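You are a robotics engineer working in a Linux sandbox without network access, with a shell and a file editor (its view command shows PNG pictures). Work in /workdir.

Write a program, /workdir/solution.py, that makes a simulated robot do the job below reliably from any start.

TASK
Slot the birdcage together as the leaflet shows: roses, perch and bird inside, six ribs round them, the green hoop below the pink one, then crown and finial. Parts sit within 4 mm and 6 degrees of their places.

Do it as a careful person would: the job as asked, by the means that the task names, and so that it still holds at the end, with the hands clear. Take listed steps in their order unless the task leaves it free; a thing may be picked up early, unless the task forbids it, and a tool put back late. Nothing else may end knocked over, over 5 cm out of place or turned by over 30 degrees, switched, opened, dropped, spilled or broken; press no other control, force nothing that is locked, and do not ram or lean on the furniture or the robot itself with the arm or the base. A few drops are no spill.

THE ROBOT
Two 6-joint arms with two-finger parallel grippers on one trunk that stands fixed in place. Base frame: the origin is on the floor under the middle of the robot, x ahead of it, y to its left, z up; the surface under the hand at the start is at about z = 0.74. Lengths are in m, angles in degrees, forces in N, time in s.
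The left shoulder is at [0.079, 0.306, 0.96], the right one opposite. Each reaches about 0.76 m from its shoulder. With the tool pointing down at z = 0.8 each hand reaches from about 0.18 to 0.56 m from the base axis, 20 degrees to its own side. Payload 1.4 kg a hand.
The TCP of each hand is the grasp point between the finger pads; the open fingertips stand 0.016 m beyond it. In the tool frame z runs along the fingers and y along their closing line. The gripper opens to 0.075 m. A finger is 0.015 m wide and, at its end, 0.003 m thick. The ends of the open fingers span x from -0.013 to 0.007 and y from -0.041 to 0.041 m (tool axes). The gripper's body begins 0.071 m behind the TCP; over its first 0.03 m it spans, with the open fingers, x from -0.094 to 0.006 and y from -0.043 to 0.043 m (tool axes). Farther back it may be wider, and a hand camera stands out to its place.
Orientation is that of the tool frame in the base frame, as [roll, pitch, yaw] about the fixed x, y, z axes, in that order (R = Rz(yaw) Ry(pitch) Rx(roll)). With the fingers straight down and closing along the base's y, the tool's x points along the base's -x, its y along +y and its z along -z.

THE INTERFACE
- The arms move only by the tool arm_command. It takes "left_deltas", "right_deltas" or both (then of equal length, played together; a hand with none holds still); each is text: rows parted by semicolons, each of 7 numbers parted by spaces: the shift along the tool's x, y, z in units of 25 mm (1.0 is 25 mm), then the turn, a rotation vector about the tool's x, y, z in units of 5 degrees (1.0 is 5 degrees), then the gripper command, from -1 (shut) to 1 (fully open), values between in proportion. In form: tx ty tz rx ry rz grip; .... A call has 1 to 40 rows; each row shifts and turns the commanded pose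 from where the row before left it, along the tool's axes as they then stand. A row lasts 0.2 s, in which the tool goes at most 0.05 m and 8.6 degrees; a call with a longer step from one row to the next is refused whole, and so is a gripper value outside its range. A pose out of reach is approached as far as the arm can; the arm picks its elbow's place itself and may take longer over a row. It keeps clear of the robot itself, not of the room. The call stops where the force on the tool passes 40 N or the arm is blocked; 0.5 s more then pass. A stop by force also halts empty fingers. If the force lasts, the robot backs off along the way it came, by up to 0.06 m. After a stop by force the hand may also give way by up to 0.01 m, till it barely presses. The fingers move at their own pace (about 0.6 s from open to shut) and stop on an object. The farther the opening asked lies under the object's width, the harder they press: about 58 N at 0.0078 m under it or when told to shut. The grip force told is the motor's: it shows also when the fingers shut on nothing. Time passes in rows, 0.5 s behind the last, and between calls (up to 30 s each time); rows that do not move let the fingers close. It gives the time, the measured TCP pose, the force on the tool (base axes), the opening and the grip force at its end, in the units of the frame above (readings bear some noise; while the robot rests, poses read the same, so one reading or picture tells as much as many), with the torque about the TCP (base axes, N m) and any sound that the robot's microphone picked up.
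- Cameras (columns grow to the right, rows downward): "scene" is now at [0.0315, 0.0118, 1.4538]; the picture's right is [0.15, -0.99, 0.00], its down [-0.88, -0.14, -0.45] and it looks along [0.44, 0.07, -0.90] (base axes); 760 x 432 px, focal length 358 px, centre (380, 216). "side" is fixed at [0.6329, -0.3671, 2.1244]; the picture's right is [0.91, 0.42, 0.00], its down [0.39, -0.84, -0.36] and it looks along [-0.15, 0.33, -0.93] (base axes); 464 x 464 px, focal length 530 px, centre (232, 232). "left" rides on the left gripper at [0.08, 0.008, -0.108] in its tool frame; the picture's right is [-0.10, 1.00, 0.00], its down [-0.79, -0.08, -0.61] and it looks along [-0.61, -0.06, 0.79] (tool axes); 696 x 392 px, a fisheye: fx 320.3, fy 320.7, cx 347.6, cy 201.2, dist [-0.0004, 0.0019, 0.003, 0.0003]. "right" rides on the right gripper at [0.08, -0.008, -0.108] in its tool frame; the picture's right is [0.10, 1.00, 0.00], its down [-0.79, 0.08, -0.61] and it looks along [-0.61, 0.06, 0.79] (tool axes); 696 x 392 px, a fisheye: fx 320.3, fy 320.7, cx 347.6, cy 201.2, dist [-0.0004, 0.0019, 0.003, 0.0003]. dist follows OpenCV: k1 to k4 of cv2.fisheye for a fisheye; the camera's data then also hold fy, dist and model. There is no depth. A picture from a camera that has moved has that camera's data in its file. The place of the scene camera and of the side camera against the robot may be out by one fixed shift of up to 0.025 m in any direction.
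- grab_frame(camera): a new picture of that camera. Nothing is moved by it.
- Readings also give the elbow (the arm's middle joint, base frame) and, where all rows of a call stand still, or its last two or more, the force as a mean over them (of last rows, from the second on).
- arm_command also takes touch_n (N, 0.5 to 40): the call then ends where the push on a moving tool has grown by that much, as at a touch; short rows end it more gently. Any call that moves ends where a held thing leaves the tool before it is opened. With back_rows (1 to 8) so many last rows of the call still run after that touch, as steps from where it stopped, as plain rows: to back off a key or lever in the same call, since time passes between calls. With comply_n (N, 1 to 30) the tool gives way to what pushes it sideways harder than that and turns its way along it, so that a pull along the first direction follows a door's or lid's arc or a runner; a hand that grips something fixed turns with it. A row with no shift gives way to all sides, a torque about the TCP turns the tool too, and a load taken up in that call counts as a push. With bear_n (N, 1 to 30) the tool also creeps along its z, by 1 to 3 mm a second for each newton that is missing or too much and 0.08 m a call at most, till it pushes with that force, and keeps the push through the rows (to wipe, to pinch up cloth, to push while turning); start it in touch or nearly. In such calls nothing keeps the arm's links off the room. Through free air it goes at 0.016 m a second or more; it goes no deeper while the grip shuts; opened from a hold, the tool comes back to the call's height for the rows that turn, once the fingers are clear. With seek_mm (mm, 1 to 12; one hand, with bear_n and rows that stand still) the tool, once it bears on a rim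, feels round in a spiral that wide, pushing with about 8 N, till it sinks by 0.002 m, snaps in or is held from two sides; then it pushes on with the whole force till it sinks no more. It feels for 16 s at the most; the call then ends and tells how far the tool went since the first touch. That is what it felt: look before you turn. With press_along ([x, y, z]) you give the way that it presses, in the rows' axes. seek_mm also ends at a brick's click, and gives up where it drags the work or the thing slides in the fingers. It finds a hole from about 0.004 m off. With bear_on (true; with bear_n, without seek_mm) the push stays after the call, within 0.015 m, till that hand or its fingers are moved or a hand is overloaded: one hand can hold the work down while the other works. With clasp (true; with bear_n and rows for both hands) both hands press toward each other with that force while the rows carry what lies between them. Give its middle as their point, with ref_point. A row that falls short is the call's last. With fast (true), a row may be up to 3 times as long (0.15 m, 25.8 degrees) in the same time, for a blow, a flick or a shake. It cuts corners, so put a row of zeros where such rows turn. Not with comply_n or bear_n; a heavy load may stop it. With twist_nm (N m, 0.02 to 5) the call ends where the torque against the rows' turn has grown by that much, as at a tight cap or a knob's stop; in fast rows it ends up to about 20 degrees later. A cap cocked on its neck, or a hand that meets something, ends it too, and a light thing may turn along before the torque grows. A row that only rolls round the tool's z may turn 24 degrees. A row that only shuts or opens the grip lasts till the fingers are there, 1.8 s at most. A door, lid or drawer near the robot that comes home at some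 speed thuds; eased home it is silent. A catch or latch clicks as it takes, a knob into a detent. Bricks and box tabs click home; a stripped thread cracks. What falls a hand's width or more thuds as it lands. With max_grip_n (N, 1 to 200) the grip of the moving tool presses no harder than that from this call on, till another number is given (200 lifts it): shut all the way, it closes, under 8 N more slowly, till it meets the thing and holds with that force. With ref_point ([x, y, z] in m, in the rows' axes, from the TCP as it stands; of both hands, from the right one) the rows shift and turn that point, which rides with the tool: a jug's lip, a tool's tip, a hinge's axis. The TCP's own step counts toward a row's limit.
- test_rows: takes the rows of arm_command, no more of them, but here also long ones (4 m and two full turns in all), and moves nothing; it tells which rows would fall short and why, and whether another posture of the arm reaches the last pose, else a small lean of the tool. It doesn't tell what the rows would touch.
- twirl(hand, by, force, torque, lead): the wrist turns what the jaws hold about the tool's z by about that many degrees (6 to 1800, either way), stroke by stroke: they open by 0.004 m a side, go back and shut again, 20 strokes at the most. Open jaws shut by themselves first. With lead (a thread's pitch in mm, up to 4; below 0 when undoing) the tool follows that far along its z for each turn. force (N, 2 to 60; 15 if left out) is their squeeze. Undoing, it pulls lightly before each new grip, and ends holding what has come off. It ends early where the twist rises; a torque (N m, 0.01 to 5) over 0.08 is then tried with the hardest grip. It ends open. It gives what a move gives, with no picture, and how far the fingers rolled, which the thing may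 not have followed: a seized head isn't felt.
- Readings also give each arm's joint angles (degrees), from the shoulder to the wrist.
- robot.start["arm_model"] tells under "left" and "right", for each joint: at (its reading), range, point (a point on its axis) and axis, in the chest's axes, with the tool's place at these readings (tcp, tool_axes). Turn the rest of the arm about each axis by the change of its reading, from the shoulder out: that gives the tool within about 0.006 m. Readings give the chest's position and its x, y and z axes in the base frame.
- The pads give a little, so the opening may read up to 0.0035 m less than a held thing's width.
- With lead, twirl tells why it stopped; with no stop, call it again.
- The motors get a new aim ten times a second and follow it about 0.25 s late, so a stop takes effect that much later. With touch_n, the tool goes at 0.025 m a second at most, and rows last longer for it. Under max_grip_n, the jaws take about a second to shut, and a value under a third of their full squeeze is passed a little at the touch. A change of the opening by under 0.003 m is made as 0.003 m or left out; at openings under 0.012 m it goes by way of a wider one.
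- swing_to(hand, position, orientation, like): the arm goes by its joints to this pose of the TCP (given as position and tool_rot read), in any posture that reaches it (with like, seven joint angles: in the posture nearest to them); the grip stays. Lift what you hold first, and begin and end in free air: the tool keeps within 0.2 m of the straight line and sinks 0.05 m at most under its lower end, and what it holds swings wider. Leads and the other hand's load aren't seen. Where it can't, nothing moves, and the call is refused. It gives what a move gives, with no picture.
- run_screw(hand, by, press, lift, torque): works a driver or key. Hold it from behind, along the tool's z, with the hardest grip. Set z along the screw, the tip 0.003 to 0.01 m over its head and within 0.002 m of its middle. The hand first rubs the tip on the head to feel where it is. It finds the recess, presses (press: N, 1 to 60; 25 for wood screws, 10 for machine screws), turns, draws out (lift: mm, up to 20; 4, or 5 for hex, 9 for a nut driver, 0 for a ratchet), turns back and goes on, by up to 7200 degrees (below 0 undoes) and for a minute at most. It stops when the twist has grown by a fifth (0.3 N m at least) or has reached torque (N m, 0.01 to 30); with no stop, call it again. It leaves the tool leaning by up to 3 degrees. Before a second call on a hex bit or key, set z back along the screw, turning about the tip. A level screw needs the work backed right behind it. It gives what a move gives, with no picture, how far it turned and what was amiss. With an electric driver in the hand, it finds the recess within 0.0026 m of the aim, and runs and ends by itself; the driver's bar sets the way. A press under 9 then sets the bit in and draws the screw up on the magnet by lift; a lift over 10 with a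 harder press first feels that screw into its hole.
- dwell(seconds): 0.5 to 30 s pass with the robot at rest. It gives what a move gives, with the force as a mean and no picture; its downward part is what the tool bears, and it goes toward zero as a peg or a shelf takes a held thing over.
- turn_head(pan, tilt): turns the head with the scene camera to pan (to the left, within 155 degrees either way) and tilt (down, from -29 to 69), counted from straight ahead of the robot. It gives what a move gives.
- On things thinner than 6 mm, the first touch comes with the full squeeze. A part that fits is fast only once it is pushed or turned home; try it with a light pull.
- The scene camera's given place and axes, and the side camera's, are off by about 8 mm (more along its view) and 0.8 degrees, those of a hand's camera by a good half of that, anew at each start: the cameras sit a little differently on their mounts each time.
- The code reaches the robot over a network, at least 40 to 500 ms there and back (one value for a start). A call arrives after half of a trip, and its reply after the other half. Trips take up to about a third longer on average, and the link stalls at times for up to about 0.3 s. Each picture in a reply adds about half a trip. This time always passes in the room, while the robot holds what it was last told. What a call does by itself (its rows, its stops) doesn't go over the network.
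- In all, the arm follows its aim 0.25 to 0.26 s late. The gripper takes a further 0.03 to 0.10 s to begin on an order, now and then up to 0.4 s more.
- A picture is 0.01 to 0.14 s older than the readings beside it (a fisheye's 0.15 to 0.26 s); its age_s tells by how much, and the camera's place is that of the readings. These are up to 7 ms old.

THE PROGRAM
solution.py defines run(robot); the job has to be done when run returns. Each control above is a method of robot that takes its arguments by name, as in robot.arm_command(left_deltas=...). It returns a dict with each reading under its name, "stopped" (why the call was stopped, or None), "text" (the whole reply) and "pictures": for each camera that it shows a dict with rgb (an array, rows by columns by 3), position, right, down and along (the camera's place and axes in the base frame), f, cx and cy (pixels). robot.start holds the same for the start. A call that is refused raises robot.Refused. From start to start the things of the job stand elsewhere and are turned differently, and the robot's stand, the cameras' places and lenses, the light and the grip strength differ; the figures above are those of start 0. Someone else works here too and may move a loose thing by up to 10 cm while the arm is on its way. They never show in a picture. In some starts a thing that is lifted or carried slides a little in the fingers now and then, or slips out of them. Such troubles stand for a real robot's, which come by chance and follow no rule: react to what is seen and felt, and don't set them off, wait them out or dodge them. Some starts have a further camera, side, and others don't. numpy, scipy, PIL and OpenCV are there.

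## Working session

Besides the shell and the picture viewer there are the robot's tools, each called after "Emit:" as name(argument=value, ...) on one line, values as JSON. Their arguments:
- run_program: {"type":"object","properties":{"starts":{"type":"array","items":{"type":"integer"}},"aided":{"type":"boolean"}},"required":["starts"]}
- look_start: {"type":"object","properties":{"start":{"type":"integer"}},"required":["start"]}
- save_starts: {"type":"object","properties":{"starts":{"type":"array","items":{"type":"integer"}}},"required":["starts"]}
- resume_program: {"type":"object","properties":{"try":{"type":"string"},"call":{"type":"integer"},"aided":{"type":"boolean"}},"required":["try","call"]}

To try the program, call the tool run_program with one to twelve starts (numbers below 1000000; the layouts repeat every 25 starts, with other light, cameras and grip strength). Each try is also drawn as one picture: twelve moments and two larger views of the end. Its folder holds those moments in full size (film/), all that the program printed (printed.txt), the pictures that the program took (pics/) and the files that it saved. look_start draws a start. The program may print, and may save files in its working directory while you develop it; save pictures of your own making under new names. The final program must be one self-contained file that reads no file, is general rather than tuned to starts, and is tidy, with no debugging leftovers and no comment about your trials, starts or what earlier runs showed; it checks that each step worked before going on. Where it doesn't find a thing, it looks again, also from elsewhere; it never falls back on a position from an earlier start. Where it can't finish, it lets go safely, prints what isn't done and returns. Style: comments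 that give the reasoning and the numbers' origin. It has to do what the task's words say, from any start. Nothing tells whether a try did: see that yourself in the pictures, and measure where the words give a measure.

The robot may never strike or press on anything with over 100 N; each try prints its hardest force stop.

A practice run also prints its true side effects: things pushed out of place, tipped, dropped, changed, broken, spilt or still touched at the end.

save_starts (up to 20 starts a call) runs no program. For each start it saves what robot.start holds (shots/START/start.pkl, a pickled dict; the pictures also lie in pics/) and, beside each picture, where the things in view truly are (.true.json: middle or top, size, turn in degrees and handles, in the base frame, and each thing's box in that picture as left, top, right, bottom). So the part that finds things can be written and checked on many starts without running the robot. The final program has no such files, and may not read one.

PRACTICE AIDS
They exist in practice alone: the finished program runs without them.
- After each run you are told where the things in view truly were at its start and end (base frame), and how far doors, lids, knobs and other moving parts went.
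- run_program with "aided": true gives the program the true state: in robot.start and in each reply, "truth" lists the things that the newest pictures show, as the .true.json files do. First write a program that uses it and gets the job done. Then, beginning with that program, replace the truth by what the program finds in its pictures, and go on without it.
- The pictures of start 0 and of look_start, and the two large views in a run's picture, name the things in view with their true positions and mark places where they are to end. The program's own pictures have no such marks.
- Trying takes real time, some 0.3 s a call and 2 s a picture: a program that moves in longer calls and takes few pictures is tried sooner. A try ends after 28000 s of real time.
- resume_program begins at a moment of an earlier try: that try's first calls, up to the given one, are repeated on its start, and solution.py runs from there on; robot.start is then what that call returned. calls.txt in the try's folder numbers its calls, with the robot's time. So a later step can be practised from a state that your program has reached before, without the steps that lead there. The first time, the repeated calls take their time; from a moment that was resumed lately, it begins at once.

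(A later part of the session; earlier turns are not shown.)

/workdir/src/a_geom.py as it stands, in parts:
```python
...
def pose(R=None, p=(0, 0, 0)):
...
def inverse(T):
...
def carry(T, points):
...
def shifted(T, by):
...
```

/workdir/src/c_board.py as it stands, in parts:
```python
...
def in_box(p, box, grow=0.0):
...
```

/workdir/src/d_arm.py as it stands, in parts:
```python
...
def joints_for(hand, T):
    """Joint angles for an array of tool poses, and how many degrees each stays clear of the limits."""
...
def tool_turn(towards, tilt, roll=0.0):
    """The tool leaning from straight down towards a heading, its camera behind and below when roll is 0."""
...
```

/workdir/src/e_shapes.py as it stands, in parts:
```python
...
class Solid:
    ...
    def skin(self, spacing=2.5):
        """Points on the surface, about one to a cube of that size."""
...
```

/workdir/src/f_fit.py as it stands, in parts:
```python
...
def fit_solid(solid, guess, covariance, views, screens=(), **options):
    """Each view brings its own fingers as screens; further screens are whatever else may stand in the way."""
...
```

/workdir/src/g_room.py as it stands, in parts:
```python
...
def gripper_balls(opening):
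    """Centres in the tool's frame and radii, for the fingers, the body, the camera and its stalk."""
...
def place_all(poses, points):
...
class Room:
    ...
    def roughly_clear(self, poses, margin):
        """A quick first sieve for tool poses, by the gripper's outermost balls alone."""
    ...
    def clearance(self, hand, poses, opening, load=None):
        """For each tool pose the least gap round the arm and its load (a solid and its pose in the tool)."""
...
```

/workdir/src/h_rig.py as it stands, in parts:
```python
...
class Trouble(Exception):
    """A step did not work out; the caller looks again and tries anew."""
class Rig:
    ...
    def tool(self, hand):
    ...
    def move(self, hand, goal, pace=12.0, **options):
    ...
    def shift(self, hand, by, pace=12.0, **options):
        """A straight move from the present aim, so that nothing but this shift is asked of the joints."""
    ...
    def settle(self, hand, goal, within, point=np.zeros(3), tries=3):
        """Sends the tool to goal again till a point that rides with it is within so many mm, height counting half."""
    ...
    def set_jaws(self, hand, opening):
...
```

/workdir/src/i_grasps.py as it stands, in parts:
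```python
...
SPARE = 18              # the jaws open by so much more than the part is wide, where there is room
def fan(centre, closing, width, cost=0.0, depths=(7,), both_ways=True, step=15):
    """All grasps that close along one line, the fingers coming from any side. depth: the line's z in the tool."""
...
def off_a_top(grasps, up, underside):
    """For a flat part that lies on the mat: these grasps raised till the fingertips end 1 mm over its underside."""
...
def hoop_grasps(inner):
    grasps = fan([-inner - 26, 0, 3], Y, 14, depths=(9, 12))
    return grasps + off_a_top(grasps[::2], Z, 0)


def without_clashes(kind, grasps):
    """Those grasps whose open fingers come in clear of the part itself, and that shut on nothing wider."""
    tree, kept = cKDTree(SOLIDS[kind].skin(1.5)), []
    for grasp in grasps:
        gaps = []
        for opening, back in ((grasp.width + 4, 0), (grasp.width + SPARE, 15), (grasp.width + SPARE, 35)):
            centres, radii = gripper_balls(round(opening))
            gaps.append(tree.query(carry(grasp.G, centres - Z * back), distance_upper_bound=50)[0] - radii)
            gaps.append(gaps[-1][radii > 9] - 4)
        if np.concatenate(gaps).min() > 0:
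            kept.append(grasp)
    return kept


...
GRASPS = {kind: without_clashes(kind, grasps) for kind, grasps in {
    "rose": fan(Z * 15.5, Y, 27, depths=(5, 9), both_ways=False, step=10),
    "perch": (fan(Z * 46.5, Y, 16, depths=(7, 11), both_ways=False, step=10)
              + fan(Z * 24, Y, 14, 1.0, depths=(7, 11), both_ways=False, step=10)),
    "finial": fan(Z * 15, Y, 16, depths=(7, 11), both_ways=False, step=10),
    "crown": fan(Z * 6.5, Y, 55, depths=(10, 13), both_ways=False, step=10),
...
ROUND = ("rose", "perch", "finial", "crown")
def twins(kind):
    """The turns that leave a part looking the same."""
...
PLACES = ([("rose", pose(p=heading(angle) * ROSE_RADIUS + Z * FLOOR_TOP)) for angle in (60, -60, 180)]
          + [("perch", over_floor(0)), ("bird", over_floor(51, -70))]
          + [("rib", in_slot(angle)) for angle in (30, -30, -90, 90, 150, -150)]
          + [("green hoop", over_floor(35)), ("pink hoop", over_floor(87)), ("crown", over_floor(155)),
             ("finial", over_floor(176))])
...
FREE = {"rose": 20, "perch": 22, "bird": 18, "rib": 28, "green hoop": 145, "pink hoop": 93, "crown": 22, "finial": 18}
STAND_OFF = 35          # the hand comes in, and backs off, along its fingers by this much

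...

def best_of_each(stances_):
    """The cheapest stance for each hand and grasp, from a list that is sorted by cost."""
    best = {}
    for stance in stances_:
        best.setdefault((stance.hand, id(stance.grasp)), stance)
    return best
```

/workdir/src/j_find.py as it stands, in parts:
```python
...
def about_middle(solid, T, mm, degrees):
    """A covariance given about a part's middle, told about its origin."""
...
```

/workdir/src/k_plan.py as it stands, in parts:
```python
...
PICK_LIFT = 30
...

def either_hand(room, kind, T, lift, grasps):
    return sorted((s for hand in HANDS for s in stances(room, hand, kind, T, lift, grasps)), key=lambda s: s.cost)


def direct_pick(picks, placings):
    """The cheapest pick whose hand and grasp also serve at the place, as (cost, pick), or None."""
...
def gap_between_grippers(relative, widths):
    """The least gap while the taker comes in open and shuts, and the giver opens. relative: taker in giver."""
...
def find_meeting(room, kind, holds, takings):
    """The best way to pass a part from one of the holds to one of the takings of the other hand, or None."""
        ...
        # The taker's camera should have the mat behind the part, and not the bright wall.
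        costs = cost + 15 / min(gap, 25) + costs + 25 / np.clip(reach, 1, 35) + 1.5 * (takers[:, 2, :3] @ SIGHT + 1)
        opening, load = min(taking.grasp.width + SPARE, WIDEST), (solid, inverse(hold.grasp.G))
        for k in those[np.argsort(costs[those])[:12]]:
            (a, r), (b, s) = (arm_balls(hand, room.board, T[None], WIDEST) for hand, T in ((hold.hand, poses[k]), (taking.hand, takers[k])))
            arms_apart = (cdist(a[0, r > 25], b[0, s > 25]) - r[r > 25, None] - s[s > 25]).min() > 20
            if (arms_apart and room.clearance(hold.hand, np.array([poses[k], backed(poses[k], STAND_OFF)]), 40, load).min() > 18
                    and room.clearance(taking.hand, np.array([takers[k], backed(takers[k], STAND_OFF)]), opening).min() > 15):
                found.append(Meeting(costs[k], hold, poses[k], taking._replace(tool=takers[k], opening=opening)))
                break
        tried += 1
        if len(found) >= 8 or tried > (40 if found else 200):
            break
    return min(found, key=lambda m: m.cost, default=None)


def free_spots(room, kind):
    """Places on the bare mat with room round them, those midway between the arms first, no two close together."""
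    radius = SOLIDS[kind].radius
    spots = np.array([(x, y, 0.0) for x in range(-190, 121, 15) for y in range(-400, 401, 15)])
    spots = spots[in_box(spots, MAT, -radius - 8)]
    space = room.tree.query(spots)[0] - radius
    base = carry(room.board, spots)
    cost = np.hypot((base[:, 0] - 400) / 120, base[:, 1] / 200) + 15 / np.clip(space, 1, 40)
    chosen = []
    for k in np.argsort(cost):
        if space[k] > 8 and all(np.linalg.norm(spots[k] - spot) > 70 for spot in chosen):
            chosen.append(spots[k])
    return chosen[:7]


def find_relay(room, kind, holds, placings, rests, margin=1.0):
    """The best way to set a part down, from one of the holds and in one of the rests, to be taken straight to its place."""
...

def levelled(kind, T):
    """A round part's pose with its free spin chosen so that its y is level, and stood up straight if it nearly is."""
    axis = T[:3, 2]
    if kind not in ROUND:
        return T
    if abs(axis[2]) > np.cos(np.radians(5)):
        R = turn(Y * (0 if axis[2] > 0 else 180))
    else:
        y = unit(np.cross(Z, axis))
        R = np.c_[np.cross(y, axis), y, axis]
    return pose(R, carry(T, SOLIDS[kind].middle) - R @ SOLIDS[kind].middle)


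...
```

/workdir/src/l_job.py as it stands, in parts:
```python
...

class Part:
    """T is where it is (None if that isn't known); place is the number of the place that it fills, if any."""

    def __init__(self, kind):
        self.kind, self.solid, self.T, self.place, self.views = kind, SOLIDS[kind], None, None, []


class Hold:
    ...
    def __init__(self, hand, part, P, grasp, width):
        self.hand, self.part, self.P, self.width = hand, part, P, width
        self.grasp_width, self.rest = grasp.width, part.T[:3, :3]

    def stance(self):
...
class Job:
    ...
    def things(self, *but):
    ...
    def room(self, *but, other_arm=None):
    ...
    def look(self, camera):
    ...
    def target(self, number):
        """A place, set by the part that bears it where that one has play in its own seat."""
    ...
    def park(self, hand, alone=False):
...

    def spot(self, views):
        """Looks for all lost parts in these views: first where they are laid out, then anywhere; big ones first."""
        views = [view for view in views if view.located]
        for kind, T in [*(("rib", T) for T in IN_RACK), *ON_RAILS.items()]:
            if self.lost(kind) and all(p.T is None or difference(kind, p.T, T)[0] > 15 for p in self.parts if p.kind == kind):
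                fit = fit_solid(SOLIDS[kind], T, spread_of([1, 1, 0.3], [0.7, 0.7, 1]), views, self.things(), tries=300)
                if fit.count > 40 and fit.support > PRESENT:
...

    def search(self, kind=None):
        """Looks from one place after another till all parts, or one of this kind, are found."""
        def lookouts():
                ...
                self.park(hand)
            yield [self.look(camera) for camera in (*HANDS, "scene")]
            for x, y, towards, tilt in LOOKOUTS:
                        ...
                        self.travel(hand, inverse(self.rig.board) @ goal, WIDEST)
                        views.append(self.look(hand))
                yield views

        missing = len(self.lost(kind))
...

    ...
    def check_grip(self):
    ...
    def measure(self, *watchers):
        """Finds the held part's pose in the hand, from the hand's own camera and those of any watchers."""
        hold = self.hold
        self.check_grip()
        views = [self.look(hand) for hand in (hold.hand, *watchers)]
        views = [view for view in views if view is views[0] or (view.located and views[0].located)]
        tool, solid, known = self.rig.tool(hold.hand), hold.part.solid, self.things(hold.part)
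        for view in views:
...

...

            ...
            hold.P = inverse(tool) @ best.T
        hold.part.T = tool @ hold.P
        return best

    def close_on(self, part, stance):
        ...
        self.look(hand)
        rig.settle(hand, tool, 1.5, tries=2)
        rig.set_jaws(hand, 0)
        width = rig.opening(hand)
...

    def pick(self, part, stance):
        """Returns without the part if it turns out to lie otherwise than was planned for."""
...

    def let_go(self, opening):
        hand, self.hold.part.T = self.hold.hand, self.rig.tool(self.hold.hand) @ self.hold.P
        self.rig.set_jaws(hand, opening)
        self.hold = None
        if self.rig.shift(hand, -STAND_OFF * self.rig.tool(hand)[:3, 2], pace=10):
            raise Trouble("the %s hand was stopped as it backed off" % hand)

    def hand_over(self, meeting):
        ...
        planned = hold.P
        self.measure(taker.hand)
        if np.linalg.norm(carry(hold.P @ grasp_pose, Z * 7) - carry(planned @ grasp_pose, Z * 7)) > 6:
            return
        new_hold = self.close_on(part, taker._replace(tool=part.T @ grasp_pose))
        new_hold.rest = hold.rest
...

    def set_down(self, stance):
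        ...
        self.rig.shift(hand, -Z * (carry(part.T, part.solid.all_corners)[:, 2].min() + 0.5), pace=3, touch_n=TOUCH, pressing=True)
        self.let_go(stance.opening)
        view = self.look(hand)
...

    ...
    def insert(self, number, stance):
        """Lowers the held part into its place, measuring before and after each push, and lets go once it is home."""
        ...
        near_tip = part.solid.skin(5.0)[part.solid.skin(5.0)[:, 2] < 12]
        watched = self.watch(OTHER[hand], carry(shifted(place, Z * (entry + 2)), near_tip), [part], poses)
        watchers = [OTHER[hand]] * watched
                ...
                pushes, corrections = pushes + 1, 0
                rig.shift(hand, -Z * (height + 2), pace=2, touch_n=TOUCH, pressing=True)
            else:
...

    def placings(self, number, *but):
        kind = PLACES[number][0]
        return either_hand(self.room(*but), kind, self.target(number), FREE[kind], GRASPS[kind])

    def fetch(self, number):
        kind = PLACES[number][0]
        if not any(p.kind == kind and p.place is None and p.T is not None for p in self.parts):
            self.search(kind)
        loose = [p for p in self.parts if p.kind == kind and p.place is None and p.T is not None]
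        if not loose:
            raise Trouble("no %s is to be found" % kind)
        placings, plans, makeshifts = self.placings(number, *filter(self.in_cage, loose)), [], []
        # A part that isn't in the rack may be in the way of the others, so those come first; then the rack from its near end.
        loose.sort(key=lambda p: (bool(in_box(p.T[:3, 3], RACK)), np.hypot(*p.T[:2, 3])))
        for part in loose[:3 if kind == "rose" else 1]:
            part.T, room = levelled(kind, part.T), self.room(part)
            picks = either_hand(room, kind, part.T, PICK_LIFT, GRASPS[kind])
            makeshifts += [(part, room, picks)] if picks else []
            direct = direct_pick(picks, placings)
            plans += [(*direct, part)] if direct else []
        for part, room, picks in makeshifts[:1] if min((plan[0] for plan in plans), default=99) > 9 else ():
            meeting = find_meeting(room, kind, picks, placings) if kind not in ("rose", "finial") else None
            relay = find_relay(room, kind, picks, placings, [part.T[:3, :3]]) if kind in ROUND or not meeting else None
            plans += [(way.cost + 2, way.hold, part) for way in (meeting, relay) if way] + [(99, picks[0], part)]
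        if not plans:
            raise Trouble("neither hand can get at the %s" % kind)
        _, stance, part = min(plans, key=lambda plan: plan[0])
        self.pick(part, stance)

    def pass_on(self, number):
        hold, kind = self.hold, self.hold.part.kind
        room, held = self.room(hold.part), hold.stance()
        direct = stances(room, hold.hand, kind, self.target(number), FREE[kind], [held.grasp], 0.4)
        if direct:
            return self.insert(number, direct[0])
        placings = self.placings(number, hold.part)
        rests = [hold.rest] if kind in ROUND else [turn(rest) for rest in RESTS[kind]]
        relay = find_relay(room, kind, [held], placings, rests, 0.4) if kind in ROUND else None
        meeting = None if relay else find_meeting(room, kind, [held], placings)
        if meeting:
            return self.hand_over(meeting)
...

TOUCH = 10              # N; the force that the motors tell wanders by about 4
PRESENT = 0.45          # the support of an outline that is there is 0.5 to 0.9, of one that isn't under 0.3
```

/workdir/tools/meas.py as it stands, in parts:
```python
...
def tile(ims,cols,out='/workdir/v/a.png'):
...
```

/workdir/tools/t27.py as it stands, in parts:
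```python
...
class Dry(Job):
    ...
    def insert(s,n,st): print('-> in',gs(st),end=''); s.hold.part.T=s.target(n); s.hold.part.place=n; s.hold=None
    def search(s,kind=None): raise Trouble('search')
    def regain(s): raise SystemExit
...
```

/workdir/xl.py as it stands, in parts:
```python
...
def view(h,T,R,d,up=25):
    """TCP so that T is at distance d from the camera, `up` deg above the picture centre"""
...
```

```bash
cd /workdir && python - <<'EOF'
import re
p='src/i_grasps.py'; s=open(p).read()
s=s.replace('''    grasps = fan([-inner - 26, 0, 3], Y, 14, depths=(9, 12))
    return grasps + off_a_top(grasps[::2], Z, 0)''','''    return fan([-inner - 26, 0, 3], Y, 14, depths=(10, 13), step=5)''')
s=s.replace('''            gaps.append(gaps[-1][radii > 9] - 4)''','''            gaps.append(gaps[-1][centres[:, 2] < -70] - 4)          # the body keeps further off than the fingers''')
old=s[s.index('STAND_OFF = 35'):s.index('def best_of_each')]
new='''STAND_OFF = 35          # the hand comes in, and backs off, by this much

# away is the direction from the tool's pose to its stand-off: back along the fingers, or else straight up.
Stance = collections.namedtuple("Stance", "cost hand grasp tool opening away")


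def moved(poses, by):
    poses = np.array(poses)
    poses[..., :3, 3] += by
    return poses


def backed(poses):
    return moved(poses, -STAND_OFF * poses[..., :3, 2])


def stances(room, hand, kind, T, lift, grasps, margin=1.0):
    """The ways in which a hand can hold a part that is at T, open there, back off, and go up by lift; best first.

    Plans are made with a margin of 1; less is asked of a hold that is already taken, or where there is no other way."""
    tools = (T @ twins(kind))[:, None] @ np.array([g.G for g in grasps])
    which, tools = np.tile(np.arange(len(grasps)), len(tools)), tools.reshape(-1, 4, 4)
    reach = np.minimum(*(joints_for(hand, room.board @ poses)[1] for poses in (tools, moved(tools, Z * lift))))
    left = reach > 7 * margin
    left[left] = room.roughly_clear(tools[left], 2 * margin)
    widths, itself, found = np.array([g.width for g in grasps])[which], cKDTree(carry(T, SOLIDS[kind].skin())), []
    for width, spare, upward in itertools.product(set(widths), (SPARE, 10), (False, True)):
        those, opening = np.nonzero(left & (widths == width))[0], min(width + spare, WIDEST)
        away = Z + np.zeros((len(those), 3)) if upward else -tools[those, :3, 2]
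        gaps = np.where(joints_for(hand, room.board @ moved(tools[those], STAND_OFF * away))[1] > 5 * margin, 30.0, 0)
        for back, up, jaws in ((0, 0, opening), (15, 0, opening), (STAND_OFF, 0, opening), (0, lift / 2, width), (0, lift, width)):
            clear = gaps > 2.5 * margin
            if clear.any():
                poses = moved(tools[those[clear]], back * away[clear] + up * Z)
                gap = room.clearance(hand, poses, jaws)
                if upward and back:
                    centres, radii = gripper_balls(round(jaws))
                    gap *= (itself.query(place_all(poses, centres), distance_upper_bound=40)[0] - radii).min(1) > 2
                gaps[clear] = np.minimum(gaps[clear], gap)
        for k, gap, direction in zip(those, gaps, away):
            if gap > 2.5 * margin:
                left[k], grasp = False, grasps[which[k]]
                cost = grasp.cost / 2 + 1.5 * (spare < SPARE) + 0.2 * upward + 6 / gap + 25 / min(reach[k], 35)
                found.append(Stance(cost, hand, grasp, tools[k], opening, direction))
    return sorted(found, key=lambda s: s.cost)


'''
s=s.replace(old,new); open(p,'w').write(s)
p='src/k_plan.py'; s=open(p).read()
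s=re.sub(r'backed\(([a-z_\[\]]+), STAND_OFF\)',r'backed(\1)',s)
s=s.replace('taking._replace(tool=takers[k], opening=opening)','taking._replace(tool=takers[k], opening=opening, away=-takers[k, :3, 2])')
open(p,'w').write(s)
EOF
grep -n "backed" src/k_plan.py; export OMP_NUM_THREADS=1 OPENBLAS_NUM_THREADS=1; python tools/t28.py | grep -E "BOARD|  rib +-?29|green|pink|bird|-150"
```

```text
32:    reach = np.minimum(*(joints_for(hand, T)[1] for T in (poses, backed(poses))))
68:        reach = np.minimum(*(joints_for(taking.hand, room.board @ T)[1] for T in (takers, backed(takers))))
70:        those = those[room.roughly_clear(takers[those], 20) & room.roughly_clear(backed(takers[those]), 15)]
77:            if (arms_apart and room.clearance(hold.hand, np.array([poses[k], backed(poses[k])]), 40, load).min() > 18
78:                    and room.clearance(taking.hand, np.array([takers[k], backed(takers[k])]), opening).min() > 15):
BOARD 435 70
  bird      0  L  7 R 19  l w22 @[-3, 0, 14] 15/-70/r-3 c1.2 | r w22 @[0, 0, 14] 45/110/r-7 c1.2
  rib      29  L 20 R 10  l w4 @[-5, 0, 115] 45/30/r-7 c1.4 | r w4 @[1, 0, 96] 75/30/r-10 c1.1  || picks L37 R12 direct None
  rib     -29  L  7 R  6  l w4 @[-5, 0, 95] 15/-30/r-3 c1.6 | r w14 @[1, -1, 73] 60/60/r-9 c1.8  || picks L36 R4 direct None
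  rib    -150  L 72 R 28  l w4 @[-3, 0, 95] 45/30/r-7 c1.1 | r w4 @[-1, 0, 70] 60/30/r-9 c0.9  || picks L59 R0 direct 2.0 l w4 @[1, 0, 70] 45/0/r-7 c0.9
  green     0  L  2 R  2  l w14 @[-96, 0, 8] 35/0/r-6 c2.4 | r w14 @[-96, 0, 8] 35/0/r-6 c2.5  || picks L19 R41 direct 4.5 l w14 @[-96, 0, 8] 35/0/r-6 c2.1
  pink h    0  L 26 R 26  l w14 @[-89, 0, 5] 40/0/r-6 c1.2 | r w14 @[-89, 0, 5] 40/0/r-6 c1.2  || picks L0 R39 direct 3.9 r w14 @[-89, 0, 5] 30/0/r-5 c2.4
BOARD 535 70
  bird      0  L  9 R  5  l w22 @[-3, 0, 14] 30/-70/r-5 c1.3 | r w3 @[-21, -2, 16] 84/6/r-4 c2.1
  rib      29  L 13 R  8  l w4 @[1, 0, 96] 75/30/r-10 c1.3 | r w4 @[1, 0, 96] 75/30/r-10 c1.1  || picks L33 R4 direct None
  rib     -29  L  0 R  6  r w14 @[1, -1, 73] 60/60/r-9 c1.8  || picks L35 R0 direct None
  rib    -150  L 61 R 30  l w4 @[-1, 0, 70] 60/30/r-9 c1.0 | r w4 @[-1, 0, 70] 60/30/r-9 c0.9  || picks L51 R0 direct 1.9 l w4 @[-1, 0, 70] 60/0/r-9 c0.9
  green     0  L 16 R 16  l w14 @[-96, 0, 3] 60/0/r-9 c1.2 | r w14 @[-96, 0, 3] 60/0/r-9 c1.2  || picks L10 R34 direct 3.4 l w14 @[-97, 0, 7] 50/0/r-8 c2.0
  pink h    0  L 28 R 24  l w14 @[-90, 0, 3] 70/0/r-9 c1.2 | r w14 @[-90, 0, 3] 70/0/r-9 c1.2  || picks L0 R35 direct 3.4 r w14 @[-91, 0, 7] 45/0/r-7 c2.0
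BOARD 435 -130
  bird      0  L 11 R 28  l w22 @[-3, 0, 14] 30/-70/r-5 c1.6 | r w22 @[-3, 0, 16] 15/110/r3 c1.3
  rib      29  L  3 R 20  l w14 @[1, 9, 73] 75/-60/r-10 c3.0 | r w4 @[-5, 0, 95] 15/30/r-3 c1.1  || picks L33 R35 direct None
  rib     -29  L  0 R 15  r w4 @[-5, 0, 95] 15/-30/r-3 c1.4  || picks L34 R33 direct None
  rib    -150  L  0 R 24  r w4 @[-3, 0, 95] 45/30/r-7 c1.1  || picks L61 R9 direct None
  green     0  L  2 R  2  l w14 @[-96, 0, 8] 35/0/r-6 c3.3 | r w14 @[-96, 0, 8] 35/0/r-6 c2.4  || picks L0 R39 direct 5.1 r w14 @[-96, 0, 8] 35/0/r-6 c2.7
  pink h    0  L 22 R 25  l w14 @[-89, 0, 4] 45/0/r-7 c1.3 | r w14 @[-89, 0, 5] 40/0/r-6 c1.2  || picks L0 R41 direct 3.3 r w14 @[-90, 0, 8] 30/0/r-5 c1.9
BOARD 535 -130
  bird      0  L 11 R  2  l w3 @[-21, -2, 16] 84/6/r-4 c2.3 | r w3 @[-24, -5, 18] 78/-8/r-4 c2.5
  rib      29  L  3 R 12  l w14 @[1, 9, 73] 75/-60/r-10 c3.0 | r w4 @[1, 0, 96] 75/30/r-10 c1.1  || picks L33 R31 direct None
  rib     -29  L  0 R  8  r w14 @[1, -1, 73] 60/60/r-9 c1.8  || picks L31 R27 direct None
  rib    -150  L  0 R 28  r w4 @[-1, 0, 70] 60/30/r-9 c0.9  || picks L53 R0 direct None
  green     0  L 10 R 16  l w14 @[-96, 0, 3] 60/0/r-9 c1.2 | r w14 @[-96, 0, 4] 55/0/r-8 c1.2  || picks L0 R37 direct 3.5 r w14 @[-97, 0, 7] 45/0/r-7 c2.0
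  pink h    0  L 18 R 28  l w14 @[-90, 0, 3] 65/0/r-9 c1.2 | r w14 @[-90, 0, 3] 60/0/r-9 c1.2  || picks L0 R30 direct 3.3 r w14 @[-90, 0, 8] 35/0/r-6 c1.9
BOARD 485 -30
  bird      0  L 11 R 22  l w22 @[-3, 0, 14] 30/-70/r-5 c1.3 | r w22 @[-2, 0, 16] 45/110/r7 c1.7
  rib      29  L 16 R 12  l w4 @[-4, 0, 115] 60/30/r-9 c1.8 | r w4 @[1, 0, 96] 75/30/r-10 c1.1  || picks L33 R27 direct None
  rib     -29  L  0 R  7  r w14 @[1, -1, 73] 60/60/r-9 c1.8  || picks L35 R19 direct None
  rib    -150  L 55 R 28  l w4 @[1, 0, 45] 60/30/r-9 c1.2 | r w4 @[-1, 0, 70] 60/30/r-9 c0.9  || picks L59 R0 direct 2.3 l w4 @[1, 0, 45] 60/0/r-9 c1.1
  green     0  L 16 R 16  l w14 @[-96, 0, 4] 50/0/r-8 c1.2 | r w14 @[-96, 0, 4] 50/0/r-8 c1.2  || picks L0 R41 direct 3.7 r w14 @[-97, 0, 7] 40/0/r-6 c2.1
  pink h    0  L 28 R 30  l w14 @[-90, 0, 3] 60/0/r-9 c1.2 | r w14 @[-90, 0, 3] 60/0/r-9 c1.2  || picks L0 R39 direct 3.3 r w14 @[-90, 0, 8] 35/0/r-6 c1.9
```

```bash
cd /workdir && grep -n "backed\|STAND_OFF\|Stance(" src/l_job.py src/k_plan.py tools/t27.py && sed -n '/^STAND_OFF/,$p' src/i_grasps.py | head -20 && python tools/truth.py 1
```

```text
src/l_job.py:20:        return Stance(0.0, self.hand, Grasp(inverse(self.P), max(self.grasp_width, round(self.width)), 0.0), None, None)
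src/l_job.py:203:        rig.settle(hand, backed(tool, STAND_OFF), 2.0)
src/l_job.py:205:            rig.move(hand, backed(rig.tool(hand), 25))
src/l_job.py:213:            rig.move(hand, backed(rig.tool(hand), STAND_OFF))
src/l_job.py:223:        self.make_room(hand, [stance.tool, backed(stance.tool, STAND_OFF)])
src/l_job.py:224:        self.travel(hand, backed(stance.tool, STAND_OFF), stance.opening)
src/l_job.py:256:        if self.rig.shift(hand, -STAND_OFF * self.rig.tool(hand)[:3, 2], pace=10):
src/l_job.py:257:            raise Trouble("the %s hand was stopped as it backed off" % hand)
src/l_job.py:264:        self.travel(taker.hand, backed(taker.tool, STAND_OFF), taker.opening)
src/l_job.py:273:        if rig.shift(hold.hand, -STAND_OFF * rig.tool(hold.hand)[:3, 2], pace=10):
src/l_job.py:274:            raise Trouble("the %s hand was stopped as it backed off" % hold.hand)
src/l_job.py:280:        self.make_room(hand, [stance.tool, backed(stance.tool, STAND_OFF)])
src/l_job.py:299:        poses = [shifted(stance.tool, Z * (entry + 2)), stance.tool, backed(stance.tool, STAND_OFF), shifted(stance.tool, Z * FREE[kind])]
src/k_plan.py:32:    reach = np.minimum(*(joints_for(hand, T)[1] for T in (poses, backed(poses))))
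src/k_plan.py:68:        reach = np.minimum(*(joints_for(taking.hand, room.board @ T)[1] for T in (takers, backed(takers))))
src/k_plan.py:70:        those = those[room.roughly_clear(takers[those], 20) & room.roughly_clear(backed(takers[those]), 15)]
src/k_plan.py:77:            if (arms_apart and room.clearance(hold.hand, np.array([poses[k], backed(poses[k])]), 40, load).min() > 18
src/k_plan.py:78:                    and room.clearance(taking.hand, np.array([takers[k], backed(takers[k])]), opening).min() > 15):
STAND_OFF = 35          # the hand comes in, and backs off, by this much

# away is the direction from the tool's pose to its stand-off: back along the fingers, or else straight up.
Stance = collections.namedtuple("Stance", "cost hand grasp tool opening away")


def moved(poses, by):
    poses = np.array(poses)
    poses[..., :3, 3] += by
    return poses


def backed(poses):
    return moved(poses, -STAND_OFF * poses[..., :3, 2])


def stances(room, hand, kind, T, lift, grasps, margin=1.0):
    """The ways in which a hand can hold a part that is at T, open there, back off, and go up by lift; best first.

    Plans are made with a margin of 1; less is asked of a hold that is already taken, or where there is no other way."""
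START 1 ['scene', 'right', 'left', 'side'] [0.2653, 0.4576, 0.9736] [0.2954, -0.1559, 1.0024] [-16.1, 60.5] [0.0002, -0.0, 0.96]
   ribs [[0.487, 0.295], [0.487, 0.249], [0.487, 0.203], [0.487, 0.157], [0.487, 0.111], [0.487, 0.065]] {180.0}
   small pink rose [0.348, 0.15, 0.762] 143.0 0 [0.746, 0.779] 
   small pink rose [0.25, -0.008, 0.756] -30.0 0 [0.74, 0.773] 
   small pink rose [0.255, 0.076, 0.749] -118.0 61 [0.724, 0.775] 
   gilt perch [0.29, -0.045, 0.755] 0.0 91 [0.742, 0.767] 
   blue wooden bird [0.313, -0.271, 0.757] 52.0 105 [0.74, 0.774] 
   green hoop [0.495, -0.267, 0.757] -90.0 0 [0.754, 0.76] 
   pink hoop [0.495, -0.446, 0.757] -90.0 0 [0.754, 0.76] 
   gilt crown [0.29, -0.33, 0.756] -160.0 0 [0.746, 0.767] 
   white finial [0.282, -0.098, 0.766] -122.0 0 [0.746, 0.786] 
   teal craft board [0.45, -0.08, 0.753] -90.0 0 [0.74, 0.766] 
```

```bash
cd /workdir && python - <<'EOF'
p='src/i_grasps.py'; s=open(p).read()
s=s.replace('''              + fan(Z * 24, Y, 14, 1.0, depths=(7, 11), both_ways=False, step=10)),''','''              + fan(Z * 24, Y, 14, 1.0, depths=(7, 11), both_ways=False, step=10)
              + fan(Z * 20.5, Z, 61, 3.0, depths=(10,), step=360)),                 # end to end''')
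s=s.replace("(SPARE, 10), (False, True))","(SPARE, 10, 6), (False, True))")
s=s.replace("1.5 * (spare < SPARE)","(SPARE - spare) ** 2 / 45")
s=s.replace('''def stances(room''','''def stand_off(stance):
    return shifted(stance.tool, STAND_OFF * stance.away)


def stances(room''')
open(p,'w').write(s)

p='src/k_plan.py'; s=open(p).read()
s=s.replace('''def either_hand(room, kind, T, lift, grasps):
    return sorted((s for hand in HANDS for s in stances(room, hand, kind, T, lift, grasps)), key=lambda s: s.cost)
''','''def either_hand(room, kind, T, lift, grasps, margin=1.0):
    return sorted((s for hand in HANDS for s in stances(room, hand, kind, T, lift, grasps, margin)), key=lambda s: s.cost)
''')
s=s.replace('''def free_spots(''','''def go_betweens(kind, held, placings):
    """Holds of the other hand that leave room both for the present hold and for one that serves at the place."""
    def go_together(a, b):
        relatives = inverse(a.G) @ twins(kind)[::3 if kind in ROUND else 1] @ b.G
        return any(T[2, 2] < 0 and gap_between_grippers(T, (a.width, b.width)) > 6 for T in relatives)

    onward = [s.grasp for s in best_of_each(placings).values() if s.hand == held.hand][:6]
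    return [Stance(g.cost / 2, OTHER[held.hand], g, None, None, None) for g in GRASPS[kind]
            if go_together(held.grasp, g) and any(go_together(g, last) for last in onward)]


def free_spots(''')
s=s.replace('''def levelled(''','''def find_put_down(room, hand, kind, P, opening):
    """The stance that brings a held part lowest onto a free spot of the mat, however it then tips over, or None."""
    solid, found = SOLIDS[kind], []
    turns = np.array([tool_turn(*angles) for angles in itertools.product(range(-180, 180, 20), range(0, 81, 10), range(-90, 91, 30))])
    corners, middle = place_all(np.array([pose(R) for R in turns]), carry(P, solid.all_corners)), turns @ carry(P, solid.middle)
    lowest = corners[..., 2].min(1)
    for number, spot in enumerate(free_spots(room, kind)):
        tools = np.tile(np.eye(4), (len(turns), 1, 1))
        tools[:, :3, :3], tools[:, :3, 3] = turns, spot - np.c_[middle[:, :2], lowest]
        those = np.nonzero(np.minimum(*(joints_for(hand, room.board @ T)[1] for T in (tools, backed(tools)))) > 7)[0]
        those = those[room.roughly_clear(tools[those], 3)]
        costs = (middle[:, 2] - lowest) / 10 + turns[:, 2, 2] + 0.3 * number
        those = those[np.argsort(costs[those])[:60]]
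        those = those[np.minimum(*(room.clearance(hand, T, opening) for T in (tools[those], backed(tools[those])))) > 2]
        found += [Stance(costs[k], hand, None, tools[k], opening, -turns[k, :, 2]) for k in those[:1]]
    return min(found, key=lambda s: s.cost, default=None)


def levelled(''')
open(p,'w').write(s)

p='src/l_job.py'; s=open(p).read()
s=s.replace('''

TOUCH = 10              # N; the force that the motors tell wanders by about 4
PRESENT = 0.45          # the support of an outline that is there is 0.5 to 0.9, of one that isn't under 0.3
''','')
s=s.replace('''class Part:
''','''TOUCH = 10              # N; the force that the motors tell wanders by about 4
PRESENT = 0.45          # the support of an outline that is there is 0.5 to 0.9, of one that isn't under 0.3


class Part:
''',1)
s=s.replace("0.0), None, None)","0.0), None, None, None)")
s=s.replace("rig.settle(hand, backed(tool, STAND_OFF), 2.0)","rig.settle(hand, stand_off(stance), 2.0)")
s=s.replace("rig.move(hand, backed(rig.tool(hand), 25))","rig.shift(hand, 25 * stance.away)")
s=s.replace("rig.move(hand, backed(rig.tool(hand), STAND_OFF))","rig.shift(hand, STAND_OFF * stance.away)")
s=s.replace("backed(stance.tool, STAND_OFF)","stand_off(stance)").replace("backed(taker.tool, STAND_OFF)","stand_off(taker)")
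s=s.replace('''    def let_go(self, opening):
        hand, self.hold.part.T = self.hold.hand, self.rig.tool(self.hold.hand) @ self.hold.P
        self.rig.set_jaws(hand, opening)
        self.hold = None
        if self.rig.shift(hand, -STAND_OFF * self.rig.tool(hand)[:3, 2], pace=10):''','''    def let_go(self, stance):
        hand, self.hold.part.T = self.hold.hand, self.rig.tool(self.hold.hand) @ self.hold.P
        self.rig.set_jaws(hand, stance.opening)
        self.hold = None
        if self.rig.shift(hand, STAND_OFF * stance.away, pace=10):''')
s=s.replace("self.let_go(stance.opening)","self.let_go(stance)")
# measure hands back its views
s=s.replace('''        """Finds the held part's pose in the hand, from the hand's own camera and those of any watchers."""''','''        """Finds the held part's pose in the hand, from the hand's own camera and any watchers'. Returns the views."""''')
s=s.replace('''        views = [self.look(hand) for hand in (hold.hand, *watchers)]
        views = [view for view in views if view is views[0] or (view.located and views[0].located)]
''','''        taken = [self.look(hand) for hand in (hold.hand, *watchers)]
        views = [view for view in taken if view is taken[0] or (view.located and taken[0].located)]
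''')
s=s.replace('''        hold.part.T = tool @ hold.P
        return best
''','''        hold.part.T, hold.support = tool @ hold.P, best.support
        return taken
''')
s=s.replace('''        self.grasp_width, self.rest = grasp.width, part.T[:3, :3]
''','''        self.grasp_width, self.rest, self.support = grasp.width, part.T[:3, :3], 0.0
''')
s=s.replace('''        self.measure(taker.hand)
        if np.linalg.norm(carry(hold.P @ grasp_pose, Z * 7) - carry(planned @ grasp_pose, Z * 7)) > 6:
            return
''','''        view = self.measure(taker.hand)[1]
        if np.linalg.norm(carry(hold.P @ grasp_pose, Z * 7) - carry(planned @ grasp_pose, Z * 7)) > 6:
            return
        # What counts is where the part is as the taker sees it, whatever is amiss with either arm's place.
        fit = fit_solid(part.solid, part.T, about_middle(part.solid, part.T, 2.5, 1), [view], self.things(part))
        part.T = fit.T if fit.support > PRESENT else part.T
''')
s=s.replace('''        self.look(hand)
        rig.settle(hand, tool, 1.5, tries=2)
''','''        rig.settle(hand, tool, 1.5, tries=2)
''')
s=s.replace('''                rig.shift(hand, -Z * (height + 2), pace=2, touch_n=TOUCH, pressing=True)''','''                rig.shift(hand, -Z * (height + 2 if pegged else min(height + 2, 12)), pace=2, touch_n=TOUCH, pressing=True)''')
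s=s.replace("carry(shifted(place, Z * (entry + 2)), near_tip)","carry(shifted(place, Z * (entry + 2)), near_tip)")
old=s[s.index("    def placings(self"):]
new='''    def placings(self, number, *but):
        """The stances for filling a place. The camera sees a peg best from below the fingers, so that is preferred."""
        kind, room = PLACES[number][0], self.room(*but)
        found = (either_hand(room, kind, self.target(number), FREE[kind], GRASPS[kind])
                 or either_hand(room, kind, self.target(number), FREE[kind], GRASPS[kind], 0.4))
        return sorted((s._replace(cost=s.cost + max(s.tool[2, 0] + 0.6, 0)) for s in found), key=lambda s: s.cost)

    def fetch(self, number):
        kind = PLACES[number][0]
        if not self.loose(kind):
            self.search(kind)
        loose = self.loose(kind)
        if not loose:
            raise Trouble("no %s is to be found" % kind)
        placings, plans, makeshifts = self.placings(number, *filter(self.in_cage, loose)), [], []
        # A part that isn't in the rack may be in the way of the others, so those come first; then the rack from its near end.
        loose.sort(key=lambda p: (bool(in_box(p.T[:3, 3], RACK)), np.hypot(*p.T[:2, 3])))
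        for part in loose[:3 if kind == "rose" else 1]:
            part.T, room = levelled(kind, part.T), self.room(part)
            picks = (either_hand(room, kind, part.T, PICK_LIFT, GRASPS[kind])
                     or either_hand(room, kind, part.T, PICK_LIFT, GRASPS[kind], 0.3))
            makeshifts += [(part, room, picks)] if picks else []
            direct = direct_pick(picks, placings)
            plans += [(*direct, part)] if direct else []
        for part, room, picks in makeshifts[:1] if min((plan[0] for plan in plans), default=99) > 9 else ():
            meeting = find_meeting(room, kind, picks, placings) if kind not in ("rose", "finial") else None
            relay = find_relay(room, kind, picks, placings, [part.T[:3, :3]]) if kind in ROUND else None
            plans += [(way.cost + 2, way.hold, part) for way in (meeting, relay) if way] + [(99, picks[0], part)]
        if not plans:
            raise Trouble("neither hand can get at the %s" % kind)
        _, stance, part = min(plans, key=lambda plan: plan[0])
        self.pick(part, stance)

    def pass_on(self, number):
        """Takes the held part one step on: into its place if this hold serves there, else towards a hold that does."""
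        hold, kind = self.hold, self.hold.part.kind
        room, held = self.room(hold.part), hold.stance()
        direct = stances(room, hold.hand, kind, self.target(number), FREE[kind], [held.grasp], 0.4)
        if direct:
            return self.insert(number, direct[0])
        placings = self.placings(number, hold.part)
        relay = find_relay(room, kind, [held], placings, [hold.rest], 0.4) if kind in ROUND else None
        if relay:
            return self.set_down(relay.stance)
        meeting = (find_meeting(room, kind, [held], placings)
                   or find_meeting(room, kind, [held], go_betweens(kind, held, placings)))
        if meeting:
            return self.hand_over(meeting)
        self.put_down()

    def put_down(self):
        hold = self.hold
        stance = find_put_down(self.room(hold.part), hold.hand, hold.part.kind, hold.P, min(hold.width + SPARE, WIDEST))
        if stance is None:
            raise Trouble("there is nowhere to put the %s down" % hold.part.kind)
        self.set_down(stance)

    def regain(self):
        """After trouble: finds out whether the part is still in the hand."""
        if self.hold:
            try:
                self.check_grip()
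            except Trouble:
                hand, self.hold.part.T, self.hold = self.hold.hand, None, None
                self.rig.set_jaws(hand, 20)

    def filled(self, number):
        return any(part.place == number for part in self.parts)

    def fill(self, number):
        """Works at one place till it is filled. Returns whether it is."""
        for _ in range(16):
            try:
                self.pass_on(number) if self.hold else self.fetch(number)
            except Trouble as trouble:
                print("Trying again, as", trouble)
                self.regain()
            if self.filled(number):
                return True
        return False

    def assemble(self):
        self.search(earlier=self.rig.first_views)
        for number in range(len(PLACES)):
            if not self.filled(number) and not self.fill(number):
                return

    def finish(self):
        """Leaves both hands empty and clear of the work."""
        with contextlib.suppress(Trouble):
            if self.hold:
                self.put_down()
        for hand in HANDS:
            with contextlib.suppress(Trouble):
                self.park(hand)


def run(robot):
    job = Job(robot)
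    job.assemble()
    job.finish()
    missing = [kind for number, (kind, _) in enumerate(PLACES) if not job.filled(number)]
    print("Not in place: " + ", ".join(missing) if missing else "The birdcage is together.")
'''
s=s.replace(old,new)
s=s.replace('''    def spot(self, views):''','''    def loose(self, kind):
        return [p for p in self.parts if p.kind == kind and p.place is None and p.T is not None]

    def spot(self, views):''')
s=s.replace('''    def search(self, kind=None):''','''    def search(self, kind=None, earlier=()):''')
s=s.replace('''            yield [self.look(camera) for camera in (*HANDS, "scene")]''','''            yield [self.look(camera) for camera in (*HANDS, "scene")] + list(earlier)''')
open(p,'w').write(s)

p='tools/t27.py'; s=open(p).read()
s=s.replace("def search(s,kind=None)","def search(s,kind=None,earlier=())")
open(p,'w').write(s)
EOF
export OMP_NUM_THREADS=1 OPENBLAS_NUM_THREADS=1; (timeout 500 python tools/t27.py 1 3 > /tmp/a1.txt 2>&1 &) ; timeout 500 python tools/t27.py 7 0 > /tmp/a2.txt 2>&1; sleep 20; cat /tmp/a1.txt /tmp/a2.txt | cut -c1-220
```

```text
load 6.577051877975464 {'rose': 72, 'perch': 144, 'finial': 72, 'crown': 72, 'bird': 149, 'rib': 461, 'green hoop': 194, 'pink hoop': 190}
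START 1 [480. -79. 746.] []
rose     pick l w27 @[-2, 0, 16] 40/-90 c1.2 -> in l w27 @[-2, 0, 16] 40/-30 c1.7 12s
rose     pick r w27 @[-2, 0, 16] 40/105 c1.5 -> in r w27 @[-2, 0, 16] 40/30 c1.7 11s
rose     pick r w27 @[1, 0, 18] 9/179 c1.8 -> down [-88. 116.   5.] 9/-61    pick l w27 @[-2, 0, 15] 1/119 c1.8 -> in l w27 @[-2, 0, 15] 60/-60 c1.7 85s
perch    pick r w14 @[4, 0, 24] 6/-89 c7.4 -> down [-67. 100.  11.] 16/84    pick r w16 @[-4, 0, 47] 24/-29 c2.6 -> in r w16 @[-4, 0, 47] 70/45 c1.3 71s
bird     pick r w12 @[0, 5, -6] 17/-46 c2.6 -> meet 8.5 75/100 [-189.  160.   84.] l w3 @[-27, -3, 19] 58/-104 c3.8 -> in l w3 @[-27, -3, 19] 69/-38 c1.8 3s
rib      pick l w4 @[3, 0, 74] 75/0 c1.6 -> meet 5.7 75/-100 [-136.  -80.  124.] r w4 @[-8, 0, 120] 45/80 c1.6 -> in r w4 @[-8, 0, 120] 45/30 c0.9 3s
rib      pick l w4 @[-1, 0, 70] 60/0 c1.0 Trying again, as there is nowhere to put the rib down
 3s
rib      pick r w4 @[-1, 0, 70] 60/0 c1.0 -> in r w4 @[-1, 0, 70] 60/90 c1.1 3s
rib      pick l w4 @[-1, 0, 70] 60/0 c1.1 -> in l w4 @[-1, 0, 70] 60/-90 c1.0 2s
rib      pick l w4 @[-3, 0, 95] 45/0 c1.1 -> in l w4 @[-3, 0, 95] 45/-30 c1.0 3s
rib      pick l w4 @[-2, 0, 116] 0/12 c2.9 -> meet 7.9 55/-60 [-78. 240. 124.] r w4 @[3, 0, 74] 81/17 c2.7 -> in r w4 @[3, 0, 74] 75/30 c2.5 3s
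green    pick r w14 @[-97, 0, 7] 40/0 c2.3 -> in r w14 @[-97, 0, 7] 40/0 c1.1 1s
pink h   pick r w14 @[-91, 0, 7] 40/0 c2.0 -> in r w14 @[-91, 0, 7] 40/0 c0.9 1s
crown    pick r w55 @[-3, 0, 12] 30/60 c3.2 -> in r w55 @[-3, 0, 12] 30/30 c1.2 2s
finial   pick l w16 @[-1, 0, 13] 50/-135 c1.5 -> in l w16 @[-1, 0, 13] 50/-45 c1.7 3s
START 3 [538. -73. 746.] []
rose     pick r w27 @[-2, 0, 16] 40/45 c1.2 -> in r w27 @[-2, 0, 16] 40/-30 c1.7 9s
rose     pick r w27 @[-2, 0, 16] 40/90 c1.4 -> in r w27 @[-2, 0, 16] 40/30 c1.7 9s
rose     pick r w27 @[-2, 0, 16] 40/60 c1.4 -> in r w27 @[-2, 0, 16] 40/0 c1.7 7s
perch    pick r w14 @[4, 0, 24] 9/-61 c2.9 -> down [-110.  113.    9.] 9/-61    pick r w16 @[3, 0, 49] 31/119 c3.1 -> in r w16 @[3, 0, 49] 60/-45 c2.0 53s
bird     pick l w3 @[-20, 6, 16] 19/-31 c3.9 -> meet 4.2 55/-61 [-139.  -86.   84.] r w12 @[0, -1, -9] 51/83 c0.9 -> meet 6.0 75/19 [-136.  234.   84.] l w3 @[-21, -2, 16] 43/-74 c2.5 -> in l w3 @[-21, -2, 16] 84/6 c1.4 
rib      pick l w4 @[3, 0, 74] 75/0 c1.5 -> meet 5.3 75/-81 [-138.   74.  124.] r w4 @[-8, 0, 120] 45/99 c1.6 -> in r w4 @[-8, 0, 120] 45/30 c0.9 2s
rib      pick l w4 @[-1, 0, 70] 60/1 c1.0 Trying again, as there is nowhere to put the rib down
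 2s
rib      pick r w4 @[-2, 0, 71] 75/1 c1.0 -> in r w4 @[-2, 0, 71] 75/90 c2.2 2s
rib      pick l w4 @[-1, 0, 70] 60/0 c1.0 -> in l w4 @[-1, 0, 70] 60/-90 c1.0 1s
rib      pick l w4 @[-1, 0, 70] 60/0 c1.0 -> in l w4 @[-1, 0, 70] 60/-30 c1.0 2s
rib      pick l w4 @[1, 0, 45] 60/0 c0.9 Trying again, as there is nowhere to put the rib down
 3s
green    pick r w14 @[-95, 0, 4] 45/0 c2.2 -> in r w14 @[-95, 0, 4] 45/0 c1.0 1s
pink h   pick r w14 @[-91, 0, 7] 40/0 c1.9 -> in r w14 @[-91, 0, 7] 40/0 c0.9 1s
crown    pick r w55 @[-4, 0, 11] 40/60 c2.8 -> in r w55 @[-4, 0, 11] 40/30 c1.2 2s
finial   pick l w16 @[-1, 0, 13] 50/-90 c1.4 -> in l w16 @[-1, 0, 13] 50/-45 c1.7 2s
load 6.907452821731567 {'rose': 72, 'perch': 144, 'finial': 72, 'crown': 72, 'bird': 149, 'rib': 461, 'green hoop': 194, 'pink hoop': 190}
START 7 [ 438. -131.  746.] []
rose     pick r w27 @[-2, 0, 16] 40/75 c1.2 -> in r w27 @[-2, 0, 16] 40/-30 c1.7 14s
rose     pick r w27 @[-2, 0, 16] 40/60 c1.3 -> in r w27 @[-2, 0, 16] 40/30 c1.7 10s
rose     pick r w27 @[1, 0, 18] 9/-177 c1.6 -> down [-89. 116.   5.] 9/-57    pick r w27 @[-2, 0, 16] 11/123 c1.8 -> in r w27 @[-2, 0, 16] 50/60 c1.7 72s
perch    pick l w16 @[2, 0, 50] 41/-92 c3.8 -> in l w16 @[2, 0, 50] 50/15 c2.4 17s
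bird     pick r w12 @[0, 5, -6] 23/71 c2.3 -> meet 7.2 75/40 [-94. 291. 124.] l w22 @[-4, 0, 18] 68/-86 c2.0 -> in l w22 @[-4, 0, 18] 30/-70 c1.6 4s
rib      pick l w4 @[3, 0, 74] 75/0 c1.4 -> meet 5.9 75/-80 [-94. 131. 124.] r w4 @[-8, 0, 120] 45/100 c1.6 -> in r w4 @[-8, 0, 120] 45/30 c0.9 4s
rib      pick l w4 @[-1, 0, 70] 60/0 c1.0 Trying again, as there is nowhere to put the rib down
 3s
rib      pick r w4 @[-3, 0, 95] 45/0 c1.1 -> in r w4 @[-3, 0, 95] 45/90 c1.0 2s
rib      pick l w4 @[-3, 0, 95] 45/0 c1.1 -> in l w4 @[-3, 0, 95] 45/-90 c1.0 1s
rib      pick l w4 @[-3, 0, 95] 45/0 c1.1 -> in l w4 @[-3, 0, 95] 45/-30 c1.0 3s
rib      pick l w12 @[2, -10, 60] 60/-90 c2.6 -> meet 7.4 15/100 [-39. 291.  84.] r w4 @[-3, 0, 120] 73/26 c1.6 -> in r w4 @[-3, 0, 120] 45/30 c0.9 3s
green    pick r w14 @[-96, 0, 8] 36/-1 c2.9 -> in r w14 @[-96, 0, 8] 35/0 c1.9 0s
pink h   pick r w14 @[-90, 0, 8] 30/0 c1.9 -> in r w14 @[-90, 0, 8] 30/0 c1.0 1s
crown    pick r w55 @[1, 0, 12] 10/180 c2.4 -> in r w55 @[1, 0, 12] 10/90 c2.3 2s
finial   pick l w16 @[-1, 0, 13] 50/-135 c1.3 -> in l w16 @[-1, 0, 13] 50/-45 c1.7 3s
START 0 [438.  73. 746.] []
rose     pick l w27 @[-2, 0, 16] 40/90 c1.2 -> in l w27 @[-2, 0, 16] 40/-30 c1.7 7s
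rose     pick l w27 @[-2, 0, 17] 20/105 c1.2 -> in l w27 @[-2, 0, 17] 20/0 c1.6 16s
rose     pick l w27 @[-2, 0, 17] 0/0 c1.4 -> in l w27 @[-1, 0, 17] 0/-105 c1.4 10s
perch    pick l w14 @[-3, 0, 22] 18/40 c2.8 -> down [-113.  -84.   10.] 18/-50    pick r w16 @[-4, 0, 47] 22/130 c2.4 -> in r w16 @[-4, 0, 47] 70/45 c1.2 82s
bird     pick l w12 @[0, 3, -8] 45/-95 c2.3 -> meet 5.5 75/-58 [ -29. -235.   84.] r w22 @[3, 0, 16] 44/101 c1.5 -> in r w22 @[3, 0, 16] 60/110 c1.2 4s
rib      pick r w4 @[3, 0, 74] 75/0 c1.8 -> meet 5.7 75/102 [-96.  83. 124.] l w4 @[-8, 0, 120] 45/-78 c1.6 -> in l w4 @[-8, 0, 120] 45/30 c0.9 5s
rib      pick l w4 @[-3, 0, 95] 45/0 c1.1 -> meet 5.3 75/-78 [-35. -75. 174.] r w4 @[7, 0, 48] 79/87 c0.0 -> meet 4.8 35/102 [-96.  83.  84.] l w4 @[-8, 0, 121] 40/-78 c2.3 -> in l w4 @[-8, 0, 121] 30/-30 c1.6 5s
rib      pick l w12 @[2, -1, 59] 45/90 c2.5 -> meet 6.5 55/-58 [-41.  85.  84.] r w4 @[-4, 0, 118] 45/77 c2.7 -> in r w4 @[-4, 0, 118] 90/90 c2.0 5s
rib      pick l w4 @[-3, 0, 95] 45/0 c1.1 -> in l w4 @[-3, 0, 95] 45/-90 c1.0 2s
rib      pick l w4 @[-3, 0, 95] 45/0 c1.1 -> in l w4 @[-3, 0, 95] 45/-30 c1.0 2s
rib      pick l w4 @[1, 0, 70] 45/-1 c0.9 -> in l w4 @[1, 0, 70] 45/30 c1.1 3s
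green    pick l w14 @[-96, 0, 8] 36/-1 c2.2 -> in l w14 @[-96, 0, 8] 35/0 c1.9 1s
pink h   pick r w14 @[-90, 0, 8] 30/-1 c2.5 -> in r w14 @[-90, 0, 8] 30/0 c1.4 1s
crown    pick l w55 @[2, 0, 12] 20/-150 c3.2 -> in l w55 @[2, 0, 12] 20/-90 c2.7 2s
finial   pick l w16 @[-2, 0, 16] 20/-165 c1.8 -> in l w16 @[-2, 0, 16] 20/-90 c3.1 2s
```

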